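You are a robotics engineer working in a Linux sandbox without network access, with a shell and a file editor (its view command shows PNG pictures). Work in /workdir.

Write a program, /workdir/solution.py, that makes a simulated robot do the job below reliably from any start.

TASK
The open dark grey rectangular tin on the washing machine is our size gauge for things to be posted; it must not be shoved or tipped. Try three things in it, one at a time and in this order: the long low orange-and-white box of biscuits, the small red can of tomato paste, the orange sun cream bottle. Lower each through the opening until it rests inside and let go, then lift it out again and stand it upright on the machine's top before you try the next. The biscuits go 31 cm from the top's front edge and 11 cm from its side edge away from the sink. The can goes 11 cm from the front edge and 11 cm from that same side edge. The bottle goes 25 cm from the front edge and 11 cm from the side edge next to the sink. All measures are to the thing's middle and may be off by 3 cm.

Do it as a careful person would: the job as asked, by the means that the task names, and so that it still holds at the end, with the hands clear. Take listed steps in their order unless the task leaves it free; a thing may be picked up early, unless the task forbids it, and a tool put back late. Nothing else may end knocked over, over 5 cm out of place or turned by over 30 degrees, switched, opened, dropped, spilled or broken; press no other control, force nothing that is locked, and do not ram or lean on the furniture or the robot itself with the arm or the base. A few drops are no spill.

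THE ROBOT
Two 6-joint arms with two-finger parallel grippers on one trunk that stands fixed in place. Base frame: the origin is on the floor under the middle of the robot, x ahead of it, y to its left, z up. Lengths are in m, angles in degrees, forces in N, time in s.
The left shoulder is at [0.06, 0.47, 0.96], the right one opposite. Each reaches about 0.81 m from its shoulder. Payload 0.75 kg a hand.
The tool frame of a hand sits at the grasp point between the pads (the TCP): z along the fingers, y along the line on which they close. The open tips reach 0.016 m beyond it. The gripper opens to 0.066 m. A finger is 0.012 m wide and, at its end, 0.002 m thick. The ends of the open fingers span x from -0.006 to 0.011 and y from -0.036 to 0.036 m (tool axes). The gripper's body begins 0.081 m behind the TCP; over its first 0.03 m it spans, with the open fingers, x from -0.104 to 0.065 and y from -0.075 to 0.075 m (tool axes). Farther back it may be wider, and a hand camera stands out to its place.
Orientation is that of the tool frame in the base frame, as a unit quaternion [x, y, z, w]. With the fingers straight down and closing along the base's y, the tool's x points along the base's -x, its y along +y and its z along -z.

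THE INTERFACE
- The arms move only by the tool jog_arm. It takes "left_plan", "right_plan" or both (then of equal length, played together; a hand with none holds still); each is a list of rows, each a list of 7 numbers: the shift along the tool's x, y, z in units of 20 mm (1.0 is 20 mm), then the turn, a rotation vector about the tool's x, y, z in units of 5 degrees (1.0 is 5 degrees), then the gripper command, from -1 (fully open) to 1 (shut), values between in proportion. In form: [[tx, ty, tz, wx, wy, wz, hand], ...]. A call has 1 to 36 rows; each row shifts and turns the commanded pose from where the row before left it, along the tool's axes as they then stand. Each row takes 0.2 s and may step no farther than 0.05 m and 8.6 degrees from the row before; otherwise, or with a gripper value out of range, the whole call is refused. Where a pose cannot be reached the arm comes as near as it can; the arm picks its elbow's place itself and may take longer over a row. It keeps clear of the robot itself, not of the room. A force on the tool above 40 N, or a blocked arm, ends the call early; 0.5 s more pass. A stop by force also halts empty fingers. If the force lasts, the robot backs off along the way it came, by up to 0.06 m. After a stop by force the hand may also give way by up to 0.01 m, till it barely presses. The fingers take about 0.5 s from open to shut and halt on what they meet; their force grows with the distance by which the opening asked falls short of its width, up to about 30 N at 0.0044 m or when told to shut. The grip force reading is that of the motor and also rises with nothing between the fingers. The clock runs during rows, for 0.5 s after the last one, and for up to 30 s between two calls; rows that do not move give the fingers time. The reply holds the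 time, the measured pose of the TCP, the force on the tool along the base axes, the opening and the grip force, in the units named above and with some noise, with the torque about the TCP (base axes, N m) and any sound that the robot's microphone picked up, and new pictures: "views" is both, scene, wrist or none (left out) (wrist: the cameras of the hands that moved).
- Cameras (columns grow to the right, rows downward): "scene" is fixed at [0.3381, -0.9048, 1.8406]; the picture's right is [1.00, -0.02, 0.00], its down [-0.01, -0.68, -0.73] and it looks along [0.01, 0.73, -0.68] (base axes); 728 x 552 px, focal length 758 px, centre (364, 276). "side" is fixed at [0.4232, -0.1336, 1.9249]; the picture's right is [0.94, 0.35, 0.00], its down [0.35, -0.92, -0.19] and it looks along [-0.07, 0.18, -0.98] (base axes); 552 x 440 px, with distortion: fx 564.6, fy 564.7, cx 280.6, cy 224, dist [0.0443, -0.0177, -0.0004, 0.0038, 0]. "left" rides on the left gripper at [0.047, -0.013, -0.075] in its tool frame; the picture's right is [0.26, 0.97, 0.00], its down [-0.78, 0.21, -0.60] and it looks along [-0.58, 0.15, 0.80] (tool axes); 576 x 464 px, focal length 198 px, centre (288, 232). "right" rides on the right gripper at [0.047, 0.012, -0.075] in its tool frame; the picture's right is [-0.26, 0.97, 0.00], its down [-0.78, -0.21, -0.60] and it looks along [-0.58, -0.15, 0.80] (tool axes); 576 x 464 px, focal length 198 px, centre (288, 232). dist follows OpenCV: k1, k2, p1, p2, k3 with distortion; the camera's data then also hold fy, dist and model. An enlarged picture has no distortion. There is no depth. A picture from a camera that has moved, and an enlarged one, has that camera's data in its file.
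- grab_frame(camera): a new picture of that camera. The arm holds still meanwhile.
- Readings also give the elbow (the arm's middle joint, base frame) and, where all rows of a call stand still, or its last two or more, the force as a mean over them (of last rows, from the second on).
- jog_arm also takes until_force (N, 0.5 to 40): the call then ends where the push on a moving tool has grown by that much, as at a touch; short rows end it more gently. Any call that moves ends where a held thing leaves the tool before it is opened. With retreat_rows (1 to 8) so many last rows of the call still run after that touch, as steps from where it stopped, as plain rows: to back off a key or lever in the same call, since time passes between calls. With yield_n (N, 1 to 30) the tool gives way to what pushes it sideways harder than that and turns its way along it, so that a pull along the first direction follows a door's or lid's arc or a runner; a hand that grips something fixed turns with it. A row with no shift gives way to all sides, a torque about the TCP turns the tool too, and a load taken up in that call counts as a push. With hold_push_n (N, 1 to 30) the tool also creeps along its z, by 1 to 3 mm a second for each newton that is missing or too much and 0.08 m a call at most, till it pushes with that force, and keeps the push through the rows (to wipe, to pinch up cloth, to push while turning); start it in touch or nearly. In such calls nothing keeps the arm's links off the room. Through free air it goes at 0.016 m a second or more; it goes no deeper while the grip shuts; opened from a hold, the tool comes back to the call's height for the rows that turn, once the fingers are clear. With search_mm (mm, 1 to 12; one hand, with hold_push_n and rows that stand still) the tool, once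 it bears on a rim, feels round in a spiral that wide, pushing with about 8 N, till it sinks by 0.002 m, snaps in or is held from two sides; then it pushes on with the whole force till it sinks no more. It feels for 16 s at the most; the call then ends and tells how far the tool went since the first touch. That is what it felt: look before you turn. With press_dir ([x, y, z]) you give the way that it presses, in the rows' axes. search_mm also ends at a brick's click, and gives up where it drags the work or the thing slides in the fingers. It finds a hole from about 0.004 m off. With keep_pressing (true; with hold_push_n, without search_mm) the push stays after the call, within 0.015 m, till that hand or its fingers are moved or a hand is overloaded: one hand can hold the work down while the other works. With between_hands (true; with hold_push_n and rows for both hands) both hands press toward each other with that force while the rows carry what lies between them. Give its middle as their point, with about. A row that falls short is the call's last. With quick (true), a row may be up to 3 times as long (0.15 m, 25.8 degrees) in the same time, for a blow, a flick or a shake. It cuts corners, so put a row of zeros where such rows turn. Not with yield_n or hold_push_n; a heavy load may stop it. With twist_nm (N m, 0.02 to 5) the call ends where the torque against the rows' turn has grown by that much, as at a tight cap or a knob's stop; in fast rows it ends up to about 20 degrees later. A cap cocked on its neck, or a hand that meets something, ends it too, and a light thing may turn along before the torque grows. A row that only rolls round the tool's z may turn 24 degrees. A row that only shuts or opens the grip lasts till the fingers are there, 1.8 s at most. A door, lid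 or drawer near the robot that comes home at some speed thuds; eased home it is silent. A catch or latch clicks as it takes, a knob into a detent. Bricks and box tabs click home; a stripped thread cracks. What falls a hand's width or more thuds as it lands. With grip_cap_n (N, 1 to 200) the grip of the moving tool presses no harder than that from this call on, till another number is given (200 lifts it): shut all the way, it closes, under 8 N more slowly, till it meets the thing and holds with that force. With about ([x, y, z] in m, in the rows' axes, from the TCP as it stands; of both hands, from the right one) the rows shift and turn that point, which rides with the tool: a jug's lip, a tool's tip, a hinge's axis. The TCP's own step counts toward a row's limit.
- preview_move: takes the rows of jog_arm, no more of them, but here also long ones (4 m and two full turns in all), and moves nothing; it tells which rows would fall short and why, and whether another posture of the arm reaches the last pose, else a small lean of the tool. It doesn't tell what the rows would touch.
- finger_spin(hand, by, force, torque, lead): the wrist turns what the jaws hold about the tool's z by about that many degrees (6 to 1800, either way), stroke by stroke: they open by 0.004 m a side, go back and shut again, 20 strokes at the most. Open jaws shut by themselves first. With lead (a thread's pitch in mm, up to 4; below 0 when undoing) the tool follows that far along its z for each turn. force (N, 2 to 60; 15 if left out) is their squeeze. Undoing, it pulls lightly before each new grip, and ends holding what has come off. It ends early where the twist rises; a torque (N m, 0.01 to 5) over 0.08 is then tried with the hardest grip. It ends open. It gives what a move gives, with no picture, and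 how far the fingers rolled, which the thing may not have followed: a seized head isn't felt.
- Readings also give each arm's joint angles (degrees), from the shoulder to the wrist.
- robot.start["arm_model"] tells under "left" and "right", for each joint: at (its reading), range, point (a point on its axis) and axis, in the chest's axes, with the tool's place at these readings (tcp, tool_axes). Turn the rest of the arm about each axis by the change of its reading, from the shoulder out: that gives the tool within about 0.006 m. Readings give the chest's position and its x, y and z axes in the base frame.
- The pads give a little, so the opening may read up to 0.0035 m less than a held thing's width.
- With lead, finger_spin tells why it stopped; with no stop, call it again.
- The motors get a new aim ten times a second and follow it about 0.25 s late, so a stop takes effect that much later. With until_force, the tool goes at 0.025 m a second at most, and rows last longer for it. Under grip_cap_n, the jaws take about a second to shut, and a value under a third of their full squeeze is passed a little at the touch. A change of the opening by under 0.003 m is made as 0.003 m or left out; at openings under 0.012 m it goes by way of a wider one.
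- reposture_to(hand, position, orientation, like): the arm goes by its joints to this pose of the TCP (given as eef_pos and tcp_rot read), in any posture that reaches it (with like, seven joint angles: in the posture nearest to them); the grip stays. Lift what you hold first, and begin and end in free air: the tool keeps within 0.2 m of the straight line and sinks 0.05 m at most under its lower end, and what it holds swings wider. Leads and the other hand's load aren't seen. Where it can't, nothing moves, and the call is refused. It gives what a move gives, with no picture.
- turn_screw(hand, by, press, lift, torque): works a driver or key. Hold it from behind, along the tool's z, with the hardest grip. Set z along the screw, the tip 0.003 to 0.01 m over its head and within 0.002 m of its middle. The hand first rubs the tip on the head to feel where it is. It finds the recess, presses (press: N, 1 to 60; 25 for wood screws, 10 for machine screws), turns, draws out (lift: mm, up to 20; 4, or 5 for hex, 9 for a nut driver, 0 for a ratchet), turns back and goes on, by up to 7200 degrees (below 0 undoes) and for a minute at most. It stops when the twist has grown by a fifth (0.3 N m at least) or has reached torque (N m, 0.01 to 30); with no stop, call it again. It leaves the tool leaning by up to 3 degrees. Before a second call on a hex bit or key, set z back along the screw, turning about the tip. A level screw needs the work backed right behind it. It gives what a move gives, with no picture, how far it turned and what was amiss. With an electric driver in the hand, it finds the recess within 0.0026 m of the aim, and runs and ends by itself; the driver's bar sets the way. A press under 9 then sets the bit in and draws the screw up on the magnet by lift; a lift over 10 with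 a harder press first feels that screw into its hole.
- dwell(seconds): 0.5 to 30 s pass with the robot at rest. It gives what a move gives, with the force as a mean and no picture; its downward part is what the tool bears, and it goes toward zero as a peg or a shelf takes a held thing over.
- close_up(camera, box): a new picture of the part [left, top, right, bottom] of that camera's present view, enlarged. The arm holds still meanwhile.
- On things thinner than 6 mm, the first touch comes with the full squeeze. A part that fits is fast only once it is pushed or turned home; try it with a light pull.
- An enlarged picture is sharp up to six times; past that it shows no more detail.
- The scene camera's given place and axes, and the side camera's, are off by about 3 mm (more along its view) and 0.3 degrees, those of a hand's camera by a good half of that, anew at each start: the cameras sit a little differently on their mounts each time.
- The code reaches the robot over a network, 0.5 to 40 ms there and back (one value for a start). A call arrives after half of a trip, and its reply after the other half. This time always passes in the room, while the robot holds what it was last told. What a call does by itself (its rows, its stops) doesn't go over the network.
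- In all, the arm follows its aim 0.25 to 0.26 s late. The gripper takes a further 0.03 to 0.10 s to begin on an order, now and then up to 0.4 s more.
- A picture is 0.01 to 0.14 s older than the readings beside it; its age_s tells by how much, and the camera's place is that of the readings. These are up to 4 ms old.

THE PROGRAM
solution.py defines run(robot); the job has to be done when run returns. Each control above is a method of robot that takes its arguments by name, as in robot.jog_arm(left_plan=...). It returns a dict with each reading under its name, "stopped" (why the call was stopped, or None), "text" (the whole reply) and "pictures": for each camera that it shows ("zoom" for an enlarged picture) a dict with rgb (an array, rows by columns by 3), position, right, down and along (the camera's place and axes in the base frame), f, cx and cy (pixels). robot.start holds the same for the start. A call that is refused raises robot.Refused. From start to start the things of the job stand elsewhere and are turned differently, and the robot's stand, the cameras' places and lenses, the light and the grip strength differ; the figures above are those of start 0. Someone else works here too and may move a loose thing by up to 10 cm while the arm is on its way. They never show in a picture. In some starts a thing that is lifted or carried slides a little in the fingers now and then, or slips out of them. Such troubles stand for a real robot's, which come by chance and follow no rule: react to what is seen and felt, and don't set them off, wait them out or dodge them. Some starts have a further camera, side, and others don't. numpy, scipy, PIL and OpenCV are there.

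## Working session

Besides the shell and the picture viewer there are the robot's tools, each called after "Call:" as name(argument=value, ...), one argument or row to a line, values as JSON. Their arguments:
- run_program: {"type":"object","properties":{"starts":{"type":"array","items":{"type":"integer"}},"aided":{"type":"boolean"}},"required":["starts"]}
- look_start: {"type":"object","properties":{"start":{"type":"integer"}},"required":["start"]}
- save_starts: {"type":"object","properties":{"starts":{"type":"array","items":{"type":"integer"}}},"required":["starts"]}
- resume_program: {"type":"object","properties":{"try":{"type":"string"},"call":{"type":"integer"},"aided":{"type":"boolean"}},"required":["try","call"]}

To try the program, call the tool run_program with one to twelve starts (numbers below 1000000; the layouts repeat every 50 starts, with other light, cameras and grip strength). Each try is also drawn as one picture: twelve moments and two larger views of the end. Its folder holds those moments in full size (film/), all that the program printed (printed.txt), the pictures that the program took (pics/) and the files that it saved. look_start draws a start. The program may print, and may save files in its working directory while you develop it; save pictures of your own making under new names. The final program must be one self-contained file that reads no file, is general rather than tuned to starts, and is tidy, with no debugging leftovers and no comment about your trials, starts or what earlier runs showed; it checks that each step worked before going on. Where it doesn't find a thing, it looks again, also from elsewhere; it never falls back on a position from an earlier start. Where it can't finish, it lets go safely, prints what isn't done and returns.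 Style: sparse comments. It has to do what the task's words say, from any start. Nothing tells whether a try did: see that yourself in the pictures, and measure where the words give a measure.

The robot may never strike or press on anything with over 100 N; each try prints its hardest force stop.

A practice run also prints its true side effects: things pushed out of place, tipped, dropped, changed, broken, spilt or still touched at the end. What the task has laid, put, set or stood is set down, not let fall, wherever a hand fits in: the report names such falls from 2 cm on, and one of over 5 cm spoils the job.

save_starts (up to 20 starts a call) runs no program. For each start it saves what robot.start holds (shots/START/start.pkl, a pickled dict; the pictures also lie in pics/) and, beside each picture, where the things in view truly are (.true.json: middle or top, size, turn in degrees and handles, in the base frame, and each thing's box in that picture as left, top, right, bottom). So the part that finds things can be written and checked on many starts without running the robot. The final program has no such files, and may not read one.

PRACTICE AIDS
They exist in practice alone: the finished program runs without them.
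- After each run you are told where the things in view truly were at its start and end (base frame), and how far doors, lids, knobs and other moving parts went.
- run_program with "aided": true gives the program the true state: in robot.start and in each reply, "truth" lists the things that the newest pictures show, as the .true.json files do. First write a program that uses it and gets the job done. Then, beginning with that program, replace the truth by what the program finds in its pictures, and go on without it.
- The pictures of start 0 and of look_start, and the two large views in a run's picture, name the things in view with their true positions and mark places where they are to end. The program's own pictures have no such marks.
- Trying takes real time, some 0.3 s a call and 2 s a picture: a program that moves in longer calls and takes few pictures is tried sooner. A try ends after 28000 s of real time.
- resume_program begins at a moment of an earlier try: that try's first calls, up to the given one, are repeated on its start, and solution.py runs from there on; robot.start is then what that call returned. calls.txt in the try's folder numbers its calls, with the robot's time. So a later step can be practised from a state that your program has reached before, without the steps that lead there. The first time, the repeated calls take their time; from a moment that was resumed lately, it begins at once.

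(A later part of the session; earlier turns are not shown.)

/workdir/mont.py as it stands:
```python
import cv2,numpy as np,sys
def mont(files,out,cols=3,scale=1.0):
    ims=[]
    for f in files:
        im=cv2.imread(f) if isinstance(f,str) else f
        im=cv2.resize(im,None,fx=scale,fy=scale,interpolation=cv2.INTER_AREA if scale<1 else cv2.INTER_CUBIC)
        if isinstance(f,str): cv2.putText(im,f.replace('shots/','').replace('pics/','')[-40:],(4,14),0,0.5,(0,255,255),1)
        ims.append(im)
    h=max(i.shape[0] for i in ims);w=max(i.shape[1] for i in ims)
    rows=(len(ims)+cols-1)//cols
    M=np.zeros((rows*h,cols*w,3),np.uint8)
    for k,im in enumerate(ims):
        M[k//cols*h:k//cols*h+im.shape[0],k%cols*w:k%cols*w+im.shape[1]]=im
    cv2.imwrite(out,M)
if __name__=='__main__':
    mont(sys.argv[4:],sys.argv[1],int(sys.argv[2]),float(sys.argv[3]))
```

```bash
cd /workdir && cat src/g_arm.py src/h_job.py
```

```text
# ---------------------------------------------------------------- arm control

SAG = 0.025  # how far a rising arm may stay below its aim
SLACK = np.array([0, 1.5, 0.7, 0, 0, 0]) * DEG  # how far an aim moves before the joint follows it
GIVE = np.array([0, 0.006, 0.003])  # how far the first three joints yield, in radians per N m
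STRIDE = np.array([2.2, 2, 4, 5, 5, 7]) * DEG
LEAST_BEND = 12 * DEG
# With the elbow bent less than this, the friction of shoulder and elbow reads as up to 40 N, and stops the arm,
# whenever the upper arm rises as the elbow bends, or sinks as it straightens.
STIFF_BEND = 41 * DEG


def stairs(start, end):
    """Angles from start to end in which shoulder and elbow take turns, the waiting one eased off."""
    way, shoulder = np.sign(end - start), np.arange(6) == 1
    first = shoulder == (way[1] > 0)
    ease, more = np.array([(0, 1.6, 1.1, 0, 0, 0), (0, 0, 1.5, 0, 0, 0)]) * DEG * way[[0, 2, 1, 3, 4, 5]]
    levels = np.linspace(start, end, 2 + int(abs(end[2] - start[2]) / (7 * DEG)))
    return [start] + [np.where(first, *pair) for a, b in zip(levels, levels[1:]) for pair in (
        (a, a - ease), (b + ease + more, a - ease - more), (b + more, a - ease - more), (b, b))]


def swing(link, start, end):
    """Poses from start to end that run straight in the joints' angles, but for stairs where the arm is stiff."""
    a, b = link.angles(np.array([start, end]))
    corners = [a, b]
    if min(a[2], b[2]) < STIFF_BEND:
        border = a + (b - a) * (STIFF_BEND - a[2]) / (b[2] - a[2] or 1)
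        corners[1:1] = stairs(*(angles if angles[2] < STIFF_BEND else border for angles in corners))
    return np.array([link.pose(angles) for a, b in zip(corners, corners[1:])
                     for angles in np.linspace(a, b, 1 + int(np.ceil(np.abs((b - a) / STRIDE).max())))[1:]] + [end])


class Setback(Exception):
    """A step didn't work out; the job goes on from what is then seen."""


class Arm:
    def __init__(self, robot, world, hand):
        self.robot, self.world, self.hand, self.link = robot, world, hand, world.links[hand]
        self.note(robot.start)
        self.aim, self.grip, self.squeeze, self.holding = self.reading, -1.0, 200, None
        bearing = 75 * DEG * (-1 if hand == "left" else 1)
        self.rest = frame(self.link.shoulder + headings(bearing) @ (0.25, 0, 0.19), headings(bearing) @ DOWN)

    def note(self, reply):
        self.reading, self.force = read_pose(reply, self.hand), np.array(reply[self.hand + "_wrist_force"], float)
        self.world.take_reading(self.hand, reply)

    def pose(self):
        return self.world.pose(self.hand)

    def press(self):
        """How far the hand stays above its aim, going by the motors' torques behind the force reading."""
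        tool, joints = self.link.chain(self.link.angles(self.reading))
        wrist, tip = (np.cross(joints[:3, 0], point - joints[:3, 1]).T for point in (joints[4, 1], tool[:3, 3]))
        torques = (wrist.T + 0.05 ** 2 * np.linalg.pinv(wrist, 0.02)) @ self.force
        return tip[2] @ (GIVE * torques) - 0.0125 * tip[2, 1] ** 2

    def play(self, aims):
        """Sends the arm through poses given as it reads them. Tells whether it ran to the end."""
        rows = []
        for aim in aims:
            change = gap(aim, self.aim)
            count = 1 + int(max(np.linalg.norm(change[:3]) / 0.025, np.linalg.norm(change[3:]) / (7 * DEG)))
            for _ in range(count):
                before, self.aim = self.aim, nudge(self.aim, change / count)
                step = inverse(before) @ self.aim
                rows.append(np.r_[step[:3, 3] / 0.02, turn_vector(step[:3, :3]) / (5 * DEG), self.grip].tolist())
        whole = True
        for first in range(0, len(rows), 36):
            reply = self.robot.jog_arm(**{self.hand + "_plan": rows[first:first + 36]}, grip_cap_n=self.squeeze)
            self.note(reply)
            if reply["stopped"]:
                whole = False
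                break
        if not whole or (np.abs(gap(self.aim, self.reading)) > spread(25, 25, 50, 9, 9, 9)).any():
            self.aim, whole = self.reading, False
        self.check_hold()
        return whole

    def check_hold(self):
        if self.holding and self.world.width[self.hand] < thickness(self.holding) - 0.012:
            name, self.holding = self.holding, None
            self.world.forget(name)
            self.world.dropped.add(name)
            raise Setback(f"the {name} slipped out of the fingers")

    def open_to(self, width):
        self.holding, self.grip = None, float(np.clip(1 - 2 * width / OPEN, -1, 1))
        self.play([self.aim] * 3)

    def shut(self, squeeze):
        self.grip, self.squeeze = 1.0, squeeze
        self.play([self.aim] * 7)

    def cloud(self):
        points = [hand_cloud(self.hand, self.world.width[self.hand])]
        if self.holding:
            in_hand = inverse(self.pose()) @ self.world.pose(self.holding)
            points.append(padded(apply(in_hand, thing_cloud(self.holding)[:, :3]), 0))
        return np.concatenate(points)

    def pivot(self):
        if not self.holding:
            return PAD
        return carried(inverse(self.pose()) @ self.world.pose(self.holding), -HALF[self.holding] * UP)

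    def wound(self, way):
        """The aim with the joints' slack taken up for going up (1) or down (-1)."""
        share = np.clip((self.press() + (0.016 if way > 0 else 0.003)) / 0.02, *sorted((0, 1.2 * way)))
        return self.link.pose(self.link.angles(self.aim) + share * SLACK * (1, 1, -1, 1, 1, 1))

    def eased(self, before, aim):
        """The aim, leaned where the arm is stiff so that shoulder and elbow both go up or both go down."""
        old, new = self.link.angles(np.array([before, aim]))
        if min(old[2], new[2]) > STIFF_BEND:
            return aim

        def bent(bend):
            return leaned(self.link, aim, self.pivot(), self.link.span(max(bend, LEAST_BEND)), -np.pi)[0]

        sink = old[1] - self.link.angles(bent(old[2]))[1]
        return bent(old[2] + np.clip(new[2] - old[2], *sorted((0.34 * sink, 2 * sink))))

    def route(self, goal, hover):
        """Aims that lead up, across and to at least hover above goal, at the lowest level that is clear."""
        world, link, pivot, cloud, best = self.world, self.link, self.pivot(), self.cloud(), (-np.inf, None)
        truly, wound = inverse(self.reading) @ self.pose(), self.wound(1)
        start, end = carried(wound @ truly, pivot)[2], carried(goal, pivot)[2]
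        for level in np.arange(0.88 if len(world.things()) == len(SOLIDS) else 1.02, 1.11, 0.015):
            rise = raised(link, wound, pivot, np.linspace(0, level - start, 2 + int(abs(level - start) / 0.025)))[0]
            rise = list(itertools.accumulate([wound, *rise[1:]] if level > start else [wound], self.eased))
            above = raised(link, goal, pivot, max(level - end, hover))[0]
            across = swing(link, rise[-1], world.as_read(self.hand, above))
            if "top" not in world.base:
                return [*rise, *across]
            low = frame(-SAG * UP) @ across @ truly
            room = min(clearance(world, low, cloud, self.holding).min(), room_clearance(world, low, cloud).min())
            if room > best[0] + 0.002:
                best = room, [*rise, *across]
            if room > 0.018:
                break
        return best[1]

    def travel(self, goal, hover=0.0):
        if not any(self.play(self.route(goal, hover)) for _ in range(5)):
            raise Setback(f"the {self.hand} arm was stopped on its way")

    def park(self):
        if np.linalg.norm(gap(self.rest, self.pose())[:3]) > 0.06:
            self.travel(self.rest)

    def height(self, goal):
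        return carried(self.pose(), self.pivot())[2] - carried(goal, self.pivot())[2]

    def creep(self, goal, height, within=0.005, touch=False):
        """Follows the line over goal to a height, or within so much of it, steering by the readings."""
        pivot, now = frame(self.pivot()), self.height(goal)
        way, idle, extra, free, steady = np.sign(height - now), 0.0, 0, self.aim, False

        def wanted(level):
            return self.world.as_read(self.hand, raised(self.link, goal, pivot[:3, 3], level)[0]) @ pivot

        for _ in range(30):
            error, left = gap(wanted(now), self.reading @ pivot), (height - now) * way
            aside = max(np.linalg.norm(error[:2]), 0.06 * np.linalg.norm(error[3:]))
            if left > (within if way < 0 else 0.001):
                step = left + 0.003 if way > 0 else max((left + within) / 2.2, 0.002, min(2 * idle, left + 0.002))
                step = min(step, 0.025, 0.004 if aside > 0.005 and not idle else 1)
            elif aside < 0.002 or extra == 3 or way > 0 or touch:
                return
            else:
                step, extra = 0.0, extra + 1
            aim = self.aim if steady or not step else self.wound(way)
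            step = min(step, 0.01) if abs(aim[2, 3] - self.aim[2, 3]) > 0.008 else step
            change = gap(wanted(now + way * step), wanted(now)) + error * (0.8, 0.8, 0.8, 0.5, 0.5, 0.5)
            further = nudge(aim @ pivot, change) @ inverse(pivot)
            steady = self.play([further if np.linalg.norm(error[3:]) > 4 * DEG else self.eased(aim, further)])
            before, now = now, self.height(goal)
            if (now - before) * way < 0.35 * step:
                idle += step
            else:
                idle, free = 0.0, self.aim
            if touch and now < 0.007 and (self.press() > 0.014 or idle > 0.005 + 2 * max(now, 0)):
                self.play([free])
                return
            if way < 0 and self.press() > 0.016:
                self.play([frame(0.02 * UP) @ self.aim])
                raise Setback(f"the {self.hand} hand met something {now - height:.3f} m early")
        raise Setback(f"the {self.hand} arm doesn't follow")


# ---------------------------------------------------------------- the job

SQUEEZE = {"biscuits": 16, "can": 200, "bottle": 200}
NECK = {"biscuits": 0, "can": 0, "bottle": 0.039}  # how far a narrow top stands above the body
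HOPELESS = 150  # a move that costs more than this would run into something


class Job:
    def __init__(self, robot):
        self.robot, self.world = robot, World(robot.start)
        self.arms = {hand: Arm(robot, self.world, hand) for hand in HANDS}
        self.fixed = [camera for camera in ("scene", "side") if camera in robot.start["pictures"]]
        self.seen_at = {hand: self.world.pose(hand) for hand in HANDS}
        self.tried, self.surveyed = set(), False

    # ------------------------------------------------------------ looking

    def window(self, camera):
        """The part of a fixed camera's picture that shows the top and what stands on it."""
        picture = self.robot.start["pictures"][camera]
        corners = apply(self.world.pose("top"), block((-TOP_DEPTH / 2 - 0.03, -TOP_WIDTH / 2 - 0.03, -0.02),
                                                      (TOP_DEPTH / 2 + 0.03, TOP_WIDTH / 2 + 0.03, 0.12)))
        local = (corners - picture["position"]) @ np.column_stack([picture[key] for key in ("right", "down", "along")])
        uv = picture["f"] * local[:, :2] / local[:, 2:] + (picture["cx"], picture["cy"])
        size = picture["rgb"].shape[1::-1]
        return np.clip([uv.min(0), uv.max(0)], 0, size).astype(int).ravel().tolist()

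    def views(self, hand):
        reply, pictures = self.robot.dwell(seconds=0.5), {}
        for arm in self.arms.values():
            arm.note(reply)
            arm.check_hold()
        for camera in self.fixed + [hand] * bool(hand):
            if camera in self.fixed and "top" in self.world.base:
                pictures[camera] = self.robot.close_up(camera=camera, box=self.window(camera))["pictures"]["zoom"]
            else:
                pictures[camera] = self.robot.grab_frame(camera=camera)["pictures"][camera]
        return [self.world.view(camera, picture, reply) for camera, picture in pictures.items()]

    def look(self, hand=None):
        """Brings the world up to date from the fixed cameras and one hand's camera."""
        world, views = self.world, self.views(hand)
        for side in HANDS:
            moved = min(np.linalg.norm(gap(world.pose(side), self.seen_at[side]) * (1, 1, 1, 0.2, 0.2, 0.2)), 0.3)
            world.loosen(side, spread(1.5, 1.5, 1.5, 0.4, 0.4, 0.4) * np.sqrt(moved / 0.15))
            self.seen_at[side] = world.pose(side)
        for name in world.things():
            if name != "top":
                world.loosen(name, spread(1.5, 1.5, 1.5, 2, 2, 2) if world.holder[name]
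                             else resting_doubt(name, world.pose(name), 1, 0.7))
        update(world, views)

    def park(self):
        for arm in self.arms.values():
            arm.park()

    def knows(self, *names):
        return all(name in self.world.base for name in ("top", "tin", *names))

    def survey(self, *names):
        """Looks with the arms out of the way, then with the hands' cameras from more and more places."""
        self.park()
        self.look()
        for x, y in (0.08, 0.14), (0.16, 0.22), (0.12, 0.02):
            for hand in HANDS:
                top = self.world.base.get("top", frame((0.52, 0.05, TOP_Z)))
                place = carried(top, np.array([x - TOP_DEPTH / 2, y if hand == "left" else -y, 0.28]))
                self.arms[other_hand(hand)].park()
                self.arms[hand].travel(frame(place, DOWN))
                self.look(hand)
            if self.knows(*names):
                return
        raise Setback("not everything is to be seen")

    def layout(self):
        back = inverse(self.world.pose("top"))
        return {name: back @ self.world.pose(name) for name in self.world.things() if not self.world.holder[name]}

    def changed(self, layout):
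        now = self.layout()
        return now.keys() != layout.keys() or any(
            (np.abs(gap(now[name], layout[name])) > spread(12, 12, 12, 9, 9, 9)).any() for name in now)

    # ------------------------------------------------------------ handling

    def take(self, move):
        world, arm, name, layout = self.world, self.arms[move.hand], move.name, self.layout()

        def grasp():
            return world.pose(name) @ move.grasp

        def check():
            self.look(move.hand)
            if self.changed(layout):
                raise Setback("things stand otherwise than planned for")

        pose = world.pose(name)
        depth = pose[2, 3] + half_height(name, pose[:3, :3]) - carried(grasp(), PAD)[2]
        self.arms[other_hand(move.hand)].park()
        arm.open_to(OPEN)
        arm.travel(grasp(), depth + 0.05)
        check()
        arm.creep(grasp(), depth + 0.018)
        check()
        arm.creep(grasp(), depth - NECK[name] * upright(pose), 0.002)
        if over_tin(world, world.pose(name)[:3, 3]):
            arm.open_to(thickness(name) + PLAY)
        check()
        arm.creep(grasp(), 0, 0.001)
        arm.shut(SQUEEZE[name])
        if abs(world.width[move.hand] - thickness(name) + 0.002) > 0.006:
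            raise Setback(f"the fingers didn't close on the {name}")
        world.attach(name, move.hand)
        arm.holding = name

    def rim_height(self, arm, goal):
        """How far above goal the held thing is just clear of the tin's rim."""
        heights = np.arange(0.026, 0.16, 0.002)
        poses = raised(arm.link, goal, arm.pivot(), heights)[0] @ inverse(arm.pose()) @ self.world.pose(arm.holding)
        return heights[np.abs(foot(arm.holding, poses)[:, 2] - RIM - 0.011).argmin()]

    def lift(self, arm):
        start, inside = arm.pose(), over_tin(self.world, self.world.pose(arm.holding)[:3, 3])
        arm.creep(start, 0.025)
        self.look(arm.hand)
        if inside:
            arm.creep(start, self.rim_height(arm, start))
            self.look(arm.hand)

    def set_down(self, move):
        world, arm, name, inside = self.world, self.arms[move.hand], move.name, move.target.kind == "tin"

        def goal():
            return move.place(world) @ inverse(world.pose(name)) @ arm.pose()

        def as_planned():
            self.look(move.hand)
            slid = np.abs(gap(inverse(world.pose(name)) @ arm.pose(), move.grasp)) > spread(15, 15, 15, 7, 7, 7)
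            if slid.any() or self.changed(layout):
                return False
            if inside:
                move.adapt(world, (0.004, 0.004, 0))
            return True

        for _ in range(4):
            layout = self.layout()
            move.adapt(world, (1, 1, np.pi))
            entry = self.rim_height(arm, goal()) if inside else 0.025
            arm.travel(goal(), entry + SAG)
            if not as_planned():
                continue
            for height in (entry, 0.055, 0.02) if inside else (entry,):
                arm.creep(goal(), height)
                if not as_planned():
                    arm.creep(arm.pose(), max(entry - arm.height(goal()), 0))
                    break
            else:
                break
        else:
            raise Setback(f"no steady way down for the {name}")
        for _ in range(2):
            arm.creep(goal(), -0.003, 0.001, touch=True)
            self.look(move.hand)
            if arm.height(goal()) < 0.005:
                return
        raise Setback(f"the {name} doesn't come to rest")

    def carry(self, move):
        """Stands the held thing at its target or, where that keeps failing, at any free spot."""
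        arm = self.arms[move.hand]
        for attempt in range(5):
            if attempt == 2:
                move.target = Target("halfway", move.name)
            try:
                self.lift(arm)
                self.set_down(move)
                return
            except Setback as setback:
                if not arm.holding or attempt == 4:
                    raise
                print(f"Trying again: {setback}.")

    def let_go(self, arm):
        name = arm.holding
        self.world.detach(name)
        arm.open_to(thickness(name) + 0.006 if over_tin(self.world, self.world.pose(name)[:3, 3]) else OPEN)
        self.withdraw(arm)

    def withdraw(self, arm):
        """Lifts the hand straight up till the fingers are above what stands near them."""
        world, tips = self.world, carried(arm.pose(), PAD)
        tops = [world.pose(name)[2, 3] + half_height(name, world.pose(name)[:3, :3]) for name in world.things()
                if name != "top" and distance_to(name, carried(inverse(world.pose(name)), tips)) < 0.05]
        rise = max(tops, default=0) + 0.02 - tips[2]
        if rise > 0:
            arm.creep(arm.pose(), rise)

    def recover(self):
        """Empties the hands, lowering what they hold till it rests, and lifts them clear."""
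        for arm in self.arms.values():
            if arm.holding:
                height = foot(arm.holding, self.world.pose(arm.holding))[2] - TOP_Z
                with contextlib.suppress(Setback):
                    arm.creep(frame(-height * UP) @ arm.pose(), -0.003, 0.001, touch=True)
            if arm.holding:
                self.world.forget(arm.holding)
                self.world.dropped.add(arm.holding)
            if arm.grip > 0:
                arm.open_to(self.world.width[arm.hand] + 0.012)
            with contextlib.suppress(Setback):
                self.withdraw(arm)

    # ------------------------------------------------------------ the steps

    def in_tin(self, name):
        return self.knows(name) and over_tin(self.world, self.world.pose(name)[:3, 3])

    def done(self, name):
        return (name in self.tried - self.world.dropped and self.knows(name) and upright(self.world.pose(name))
                and np.linalg.norm(self.layout()[name][:2, 3] - GOALS[name]) < 0.024 and not self.in_tin(name))

    def gauge(self, name):
        """Tries a thing in the tin, if that is still to do, and stands it at its place. Tells whether it got done."""
        world, detour_cost = self.world, 3
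        for _ in range(12):
            try:
                if not self.knows(name) or not self.surveyed:
                    self.survey(name)
                    self.surveyed = True
                if self.done(name):
                    return True
                move = plan_move(world, Target("goal" if name in self.tried else "tin", name), detour_cost)
                if move.cost > HOPELESS:
                    self.surveyed = False
                    raise Setback(f"no safe way to take the {name}")
                self.take(move)
                self.carry(move)
                self.let_go(self.arms[move.hand])
                self.look(move.hand)
                if move.target.kind == "tin" and self.in_tin(name):
                    self.tried.add(name)
                detour_cost = 25 if move.target.kind == "halfway" else 3
            except (Setback, self.robot.Refused) as setback:
                print(f"Starting afresh with the {name}: {setback}.")
                self.recover()
        return self.done(name)


def run(robot):
    job = Job(robot)
    for _ in range(3):
        if not all(job.gauge(name) for name in GOALS):
            break
        with contextlib.suppress(Setback):
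            job.park()
            job.look()
        if all(job.done(name) for name in GOALS):
            print("All three were tried in the tin and stand at their places.")
            return
    with contextlib.suppress(Setback):
        job.park()
    for name in GOALS:
        if not job.done(name):
            print(f"Not done: the {name} " + ("isn't at its place." if name in job.tried else "wasn't tried in the tin."))
```

```bash
cd /workdir && cat tail.py dev.py rp.py summ.py t4.py; ls; ls runs
```

```text
# ================= DEV TAIL
import pickle, time, traceback
np.set_printoptions(precision=1, suppress=True, linewidth=200)
NAMES={'box of biscuits':'biscuits','tin':'can','sun cream bottle':'bottle','biscuit tin':'tin','box of cocoa':'cocoa'}
U=np.array([1e3]*3+[1/DEG]*3)
LOG=open('log.txt','w'); TRUE={}; CLOCK=[0]; LOOKS=[]; CALLS=[0]
def log(*a): print(*a,file=LOG,flush=True)
_print=print
def print(*a,**k):
    _print(*a,**k)
    if 'file' not in k: _print('SAY c%d'%CALLS[0],*a,file=LOG,flush=True)
class Spy:
    def __init__(s,r): s.r=r; s.start=r.start; s.Refused=r.Refused; s.pics={}; s.take(r.start)
    def take(s,r):
        if 'time_s' in r: CLOCK[0]=r['time_s']
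        T=r.get('truth') or []
        for t in (T.get('things',[]) if isinstance(T,dict) else T):
            if t['name'] in NAMES: TRUE[NAMES[t['name']]]=t
    def __getattr__(s,n):
        def f(**k):
            r=getattr(s.r,n)(**k); s.take(r); CALLS[0]+=1
            if n=='dwell': s.reply={a:b for a,b in r.items() if a!='pictures'}; s.pics={}
            if n in('close_up','grab_frame'):
                p=dict(list(r['pictures'].values())[0]); p['rgb']=cv2.imencode('.png',p['rgb'])[1]; s.pics[k['camera']]=p
            if n=='jog_arm':
                odd=[l for l in r['text'].split('\n') if not l.startswith(('time_s','left_','right_','chest','stops so far','stopped')) and 'joints allow' not in l]
                if r['stopped'] or odd: log('   !! call',CALLS[0],r['stopped'],odd)
                s.last=r
            return r
        return f
def taus(s,r):
    j=s.link.chain(s.link.angles(s.reading))[1];J=np.cross(j[:3,0],j[4,1]-j[:3,1]).T
    return tuple(-np.linalg.solve(J,(J@J.T+.0025*np.eye(3))@np.array(r[s.hand+'_wrist_force']))[1:])
_play=Arm.play
def play(s,aims):
    try: return _play(s,aims)
    finally:
        r=s.robot.last
        log('    c%d t%.1f %s n%d tcp'%(CALLS[0],CLOCK[0],s.hand[0],len(aims)),s.pose()[:3,3]*1e3,'lag',gap(s.reading,s.aim)*U,'str %.3f w %.1f gf %.0f'%(s.link.stretch(s.aim),s.world.width[s.hand]*1e3,r[s.hand+'_grip_force']),'F %.0f'%np.linalg.norm(r[s.hand+'_wrist_force']),'q',r[s.hand+'_joint angles'][1],r[s.hand+'_joint angles'][3],'tau %.1f %.1f'%taus(s,r),'P %.0f'%(s.press()*1e3))
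Arm.play=play
_creep=Arm.creep
def creep(s,goal,height,*a,**k):
    log('  creep from %.1f to %.1f'%(s.height(goal)*1e3,height*1e3)); n=CALLS[0]
    _creep(s,goal,height,*a,**k); h=s.height(goal)
    log('  crept to %.1f (%.1f) in %d, off'%(h*1e3,height*1e3,CALLS[0]-n),gap(s.pose(),raised(s.link,goal,s.pivot(),h)[0])*U)
Arm.creep=creep
_update=update
def update(w,views):
    t=time.process_time(); dr=set(w.dropped); prior=w.copy(); prior.angles=dict(w.angles); prior.width=dict(w.width); old={n:w.pose(n) for n in w.things()+list(HANDS)}
    sup=_update(w,views)
    state={k:v for k,v in prior.__dict__.items() if k not in('links','last')}; state['dropped']=dr
    LOOKS.append(dict(state=state,reply=SPY.reply,pics=SPY.pics,true=dict(TRUE),t=CLOCK[0],call=CALLS[0]))
    out=''
    for n in w.things():
        s=sup.get(n,(0,0)); out+=' | %s%s %.0f/%.2f'%(n[:3],'*'*bool(w.holder[n]),*s)
        if n in TRUE:
            t_=TRUE[n];P=w.pose(n);e=(P[:3,3]-t_['centre'])*1e3;out+=' e(%.0f %.0f %.0f'%tuple(e)
            if n not in ROUND: out+=' %.1fd'%((np.arctan2(P[1,0],P[0,0])/DEG-t_['yaw']+90)%180-90)
            if w.holder[n]: out+=' tilt %.0f/%.0f'%(np.arccos(min(P[2,2],1))/DEG,t_.get('tilt',0))
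            out+=')'
        if w.holder[n]:
            g=inverse(w.pose(n))@w.pose(w.holder[n]);e=Rotation.from_matrix(g[:3,:3]@DOWN).as_euler('ZXY',degrees=True);pd=carried(g,PAD)*1e3
            out=' G[al %.0f lev %.0f roll %.1f pitch %.1f]'%(np.hypot(*pd[:2]),pd[2],e[1],-e[2])+out
    h=views[-1].camera
    log('LOOK %d c%d t%.1f cpu %.1f'%(len(LOOKS)-1,CALLS[0],CLOCK[0],time.process_time()-t),h,(str(gap(w.pose(h),old[h])*U)+' %.0f/%.2f'%sup.get(h+' eye',(0,0))) if h in HANDS else '',out)
    if 'tin' in TRUE:
        c=[clearance(w,w.pose(a)[None],hand_cloud(a,w.width[a]),'biscuits' if 'tin' not in w.base else next((n for n in GOALS if n in w.base and over_tin(w,w.pose(n)[:3,3])),None),True)[0]*1e3 for a in HANDS]
        log('     clear %.1f true tin'%min(c),TRUE['tin']['centre'],TRUE['tin']['yaw'])
    return sup
_plan=plan_move
def plan_move(w,target,dc):
    m=_plan(w,target,dc);b=m.best
    s='PLAN c%d t%.0f %s %s %s cost %.1f roll %.0f pitch %.0f depth %.0f'%(CALLS[0],CLOCK[0],m.name,m.target.kind,m.hand,m.cost,*b[4:6]/DEG,(HALF[m.name][2]-b[7])*1e3)
    log(s); return m
_run=run
def run(robot):
    global SPY
    SPY=Spy(robot)
    try: _run(SPY)
    except Exception: print(traceback.format_exc()[-900:]); log(traceback.format_exc())
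    finally:
        st={k:v for k,v in robot.start.items() if k!='pictures'}
        pickle.dump((st,LOOKS),open('looks.pkl','wb'))
import pickle,glob,time,numpy as np,cv2,lay
from mont import mont
src=''.join(open(f).read() for f in sorted(glob.glob('/workdir/src/*.py')))
exec(compile(src,'/workdir/all_src.py','exec'),globals()); open('/workdir/all_src.py','w').write(src)
np.set_printoptions(precision=4, suppress=True, linewidth=200)
NAMES={'box of biscuits':'biscuits','tin':'can','sun cream bottle':'bottle','biscuit tin':'tin','box of cocoa':'cocoa'}
def true_poses(T):
    out={}
    for n,t in T.items():
        if n in NAMES: out[NAMES[n]]=frame(t['centre'],turn(UP*t['yaw']*DEG))
        if n=='washer top': out['top']=frame(np.round((np.array(t['top'])-[.504,.074,.82])/.05)*.05+[.5085,.075,.82])
    return out
def read(d,h): return frame(d[h+'_eef_pos'],Rotation.from_quat(d[h+'_tcp_rot']).as_matrix())
def draw(w,view,scale=1):
    im=np.clip(view.rgb[...,::-1]*210,0,255).astype(np.uint8); im[view.free==0]//=2; im[view.free==0,0]+=30
    im=cv2.resize(im,None,fx=scale,fy=scale)
    m=w.last
    for i in np.flatnonzero(m['camera']==view.camera):
        u=m['uv'][i]+m['normals'][i]*(m['jacobian'][i]@m['step']); l=m['like'][i].sum()
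        cv2.circle(im,tuple(np.round(((u+.5)*scale-.5)*8).astype(int)),8,(0,255,0) if l>.5 else (0,0,255),-1,cv2.LINE_AA,3)
    return im
from dev import *
import sys
class Run:
    def __init__(s,d):
        s.dir=glob.glob(f'/workdir/runs/{d}*')[0]; s.st,s.L=pickle.load(open(s.dir+'/looks.pkl','rb'))
    def look(s,k,cams=None):
        l=s.L[k];w=World(s.st);w.__dict__.update(copy.deepcopy(l['state']));V=[]
        for c,p in l['pics'].items():
            if cams and c not in cams and not(c in HANDS and 'w' in cams): continue
            V.append(w.view(c,dict(p,rgb=cv2.imdecode(p['rgb'],1)),l['reply']))
        return w,V
    def true(s,k): return {n:frame(t['centre'],turn(UP*t['yaw']*DEG)) for n,t in s.L[k]['true'].items()}
def crop(w,v,name,im,size=300,half=.085):
    l=carried(inverse(w.pose(v.eye)),w.pose(name)[:3,3] if isinstance(name,str) else name);u=v.project(l);r=int(min(half*v.f/l[2],230))
    return cv2.resize(cv2.getRectSubPix(im,(2*r,2*r),tuple(map(float,u))),(size,size),interpolation=cv2.INTER_CUBIC),u,r
def zoomdraw(w,v,name,size=300,half=.085,dots=True):
    im=np.clip((np.maximum(v.rgb[...,::-1],0)*.85)**.7*255,0,255).astype(np.uint8)
    c,u0,r=crop(w,v,name,im,size,half);m=w.last
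    for i in np.flatnonzero(m['camera']==v.camera) if dots else []:
        u=m['uv'][i]+m['normals'][i]*(m['jacobian'][i]@m['step']); l=m['like'][i].sum()
        cv2.circle(c,tuple(np.round((((u-u0)/r+1)*size/2-.5)*8).astype(int)),8,(0,255,0) if l>.5 else (0,0,255),-1,cv2.LINE_AA,3)
    return c
if __name__=='__main__':
    R=Run(sys.argv[1]);ims=[]
    for k in eval(sys.argv[2]):
        w,V=R.look(k);sup=w.fit(V);print(k,{n:'%.0f/%.2f'%s for n,s in sup.items()})
        if len(sys.argv)>3:
            n=sys.argv[3];n=n if n in w.base else R.true(k)[n][:3,3]
            ims+=[zoomdraw(w,v,n,half=.06 if sys.argv[3]=='can' else .11) for v in V]+[np.zeros((300,300,3),np.uint8)]*(3-len(V))
        else: ims+=[cv2.resize(draw(w,v),(560,440)) for v in V]+[np.zeros((440,560,3),np.uint8)]*(3-len(V))
    mont(ims,'v/a.png',6 if len(sys.argv)>3 and len(ims)>6 else 3)
import sys,re,glob,numpy as np
V='-v' in sys.argv
for pat in sys.argv[1:]:
  for d in sorted(glob.glob(f'runs/{pat}*')):
    L=open(d+'/log.txt').read().split('\n')
    T=[eval(l.split('true tin')[1].strip().replace('] ','],')) for l in L if 'true tin' in l]
    out=[];last=T[0] if T else None;k=0;stops=0;plans=[];P=[]
    for l in L:
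        if l.startswith('LOOK'): k=int(l.split()[1])
        if l.startswith('PLAN'):
            p=l.split();plans.append(p[3][:3]+'>'+p[4][0]+p[5][0].upper()+'%.0f'%float(p[7]))
            if V: out.append(l[5:])
        if 'passed its limit' in l: stops+=1
        elif '!!' in l: out.append(l.strip()[:100])
        if l.startswith('SAY') and 'All three' not in l: out.append(l+' (look %d)'%k)
        if 'true tin' in l:
            t=eval(l.split('true tin')[1].strip().replace('] ','],'))
            if max(abs(a-b) for a,b in zip(t[0],last[0]))>.0015 or abs((t[1]-last[1]+90)%180-90)>1.1: out.append(f'   tin moved by look {k}: {t}');last=t
    A=np.array([[float(x) for x in re.search(r'off \[(.*)\]',l).group(1).split()] for l in L if 'crept' in l]);r=np.linalg.norm(A[:,3:],axis=1)
    print('==',d[5:],'stops',stops,'lean err',np.sort(r)[::-1][:3].round(1),'xy %.1f'%np.linalg.norm(A[:,:2],axis=1).max(),' '.join(plans))
    if out: print('\n'.join(out))
from dev import *
import sys
def true_world(s):
    d=lay.start(s);w=World(d)
    for n,p in true_poses(lay.truth(s)).items(): w.put(n,p,np.ones(6)*1e-3)
    return w
if __name__=='__main__':
  for s in eval(sys.argv[1]):
    w=true_world(s);print('start',s)
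    for n in GOALS:
        for kind in ('tin','goal'):
            for k in range(3):
                t=time.time();m=plan_move(w,Target(kind,n),3 if k==0 else 30);P=m.place(w);b=m.best
                G=[m.grasp,m.grasps(b[None]*(np.arange(8)!=4))[0]];c=[tightness(w,m.hand,n,p[None],g[None],bool(over_tin(w,p[:3,3])))[0]*1e3 for p,g in zip((w.pose(n),P),G)]
                le=[raised(w.links[m.hand],p@g,carried(inverse(p@g),foot(n,p)),np.array([0,.125]))[1]/DEG for p,g in zip((w.pose(n),P),G)]
                print('  %-8s %-7s %-5s cost %5.1f spot %4.0f %4.0f roll %3.0f pitch %3.0f along %3.0f depth %2.0f clear %4.1f %4.1f lean %.0f/%.0f %.0f/%.0f  %.1fs'%(n,m.target.kind,m.hand,m.cost,*b[:2]*1e3,*b[4:6]/DEG,b[6]*1e3,(HALF[n][2]-b[7])*1e3,*c,*le[0],*le[1],time.time()-t),flush=True)
                w.put(n,P,np.ones(6)*1e-3)
                if m.target.kind==kind: break
__pycache__
all_src.py
dev.py
e4.py
e5.py
e6.py
e7.py
ed.py
exp1.py
exp2.py
exp3.py
exp4_tail.py
exp5_tail.py
explib.py
fingfit.py
fingmed.npy
geo.py
geo2.py
geo3.py
lay.py
mk.sh
mont.py
o1.txt
o2.txt
pics
rp.py
runs
shots
sol_dev_010.py
sol_dev_014.py
solution.py
src
src_012
start0
summ.py
t1.py
t10.py
t11.py
t12.py
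t13.py
t2.py
t3.py
t4.py
t5.py
t6.py
t7.py
t8.py
t9.py
tail.py
v
003_start0
004_start0
005_start0
006_start0
006_start3
007_start0
008_start0
008_start15
008_start19
008_start7
009_start0
009_start15
009_start7
010_start15
010_start7
011_start15
012_start0
012_start15
012_start19
012_start25
013_start1
013_start15
013_start2
013_start3
013_start4
013_start5
013_start6
013_start8
014_start10
014_start11
014_start12
014_start13
014_start14
014_start16
014_start4
014_start9
015_start16
015_start17
015_start18
015_start20
015_start21
015_start4
```

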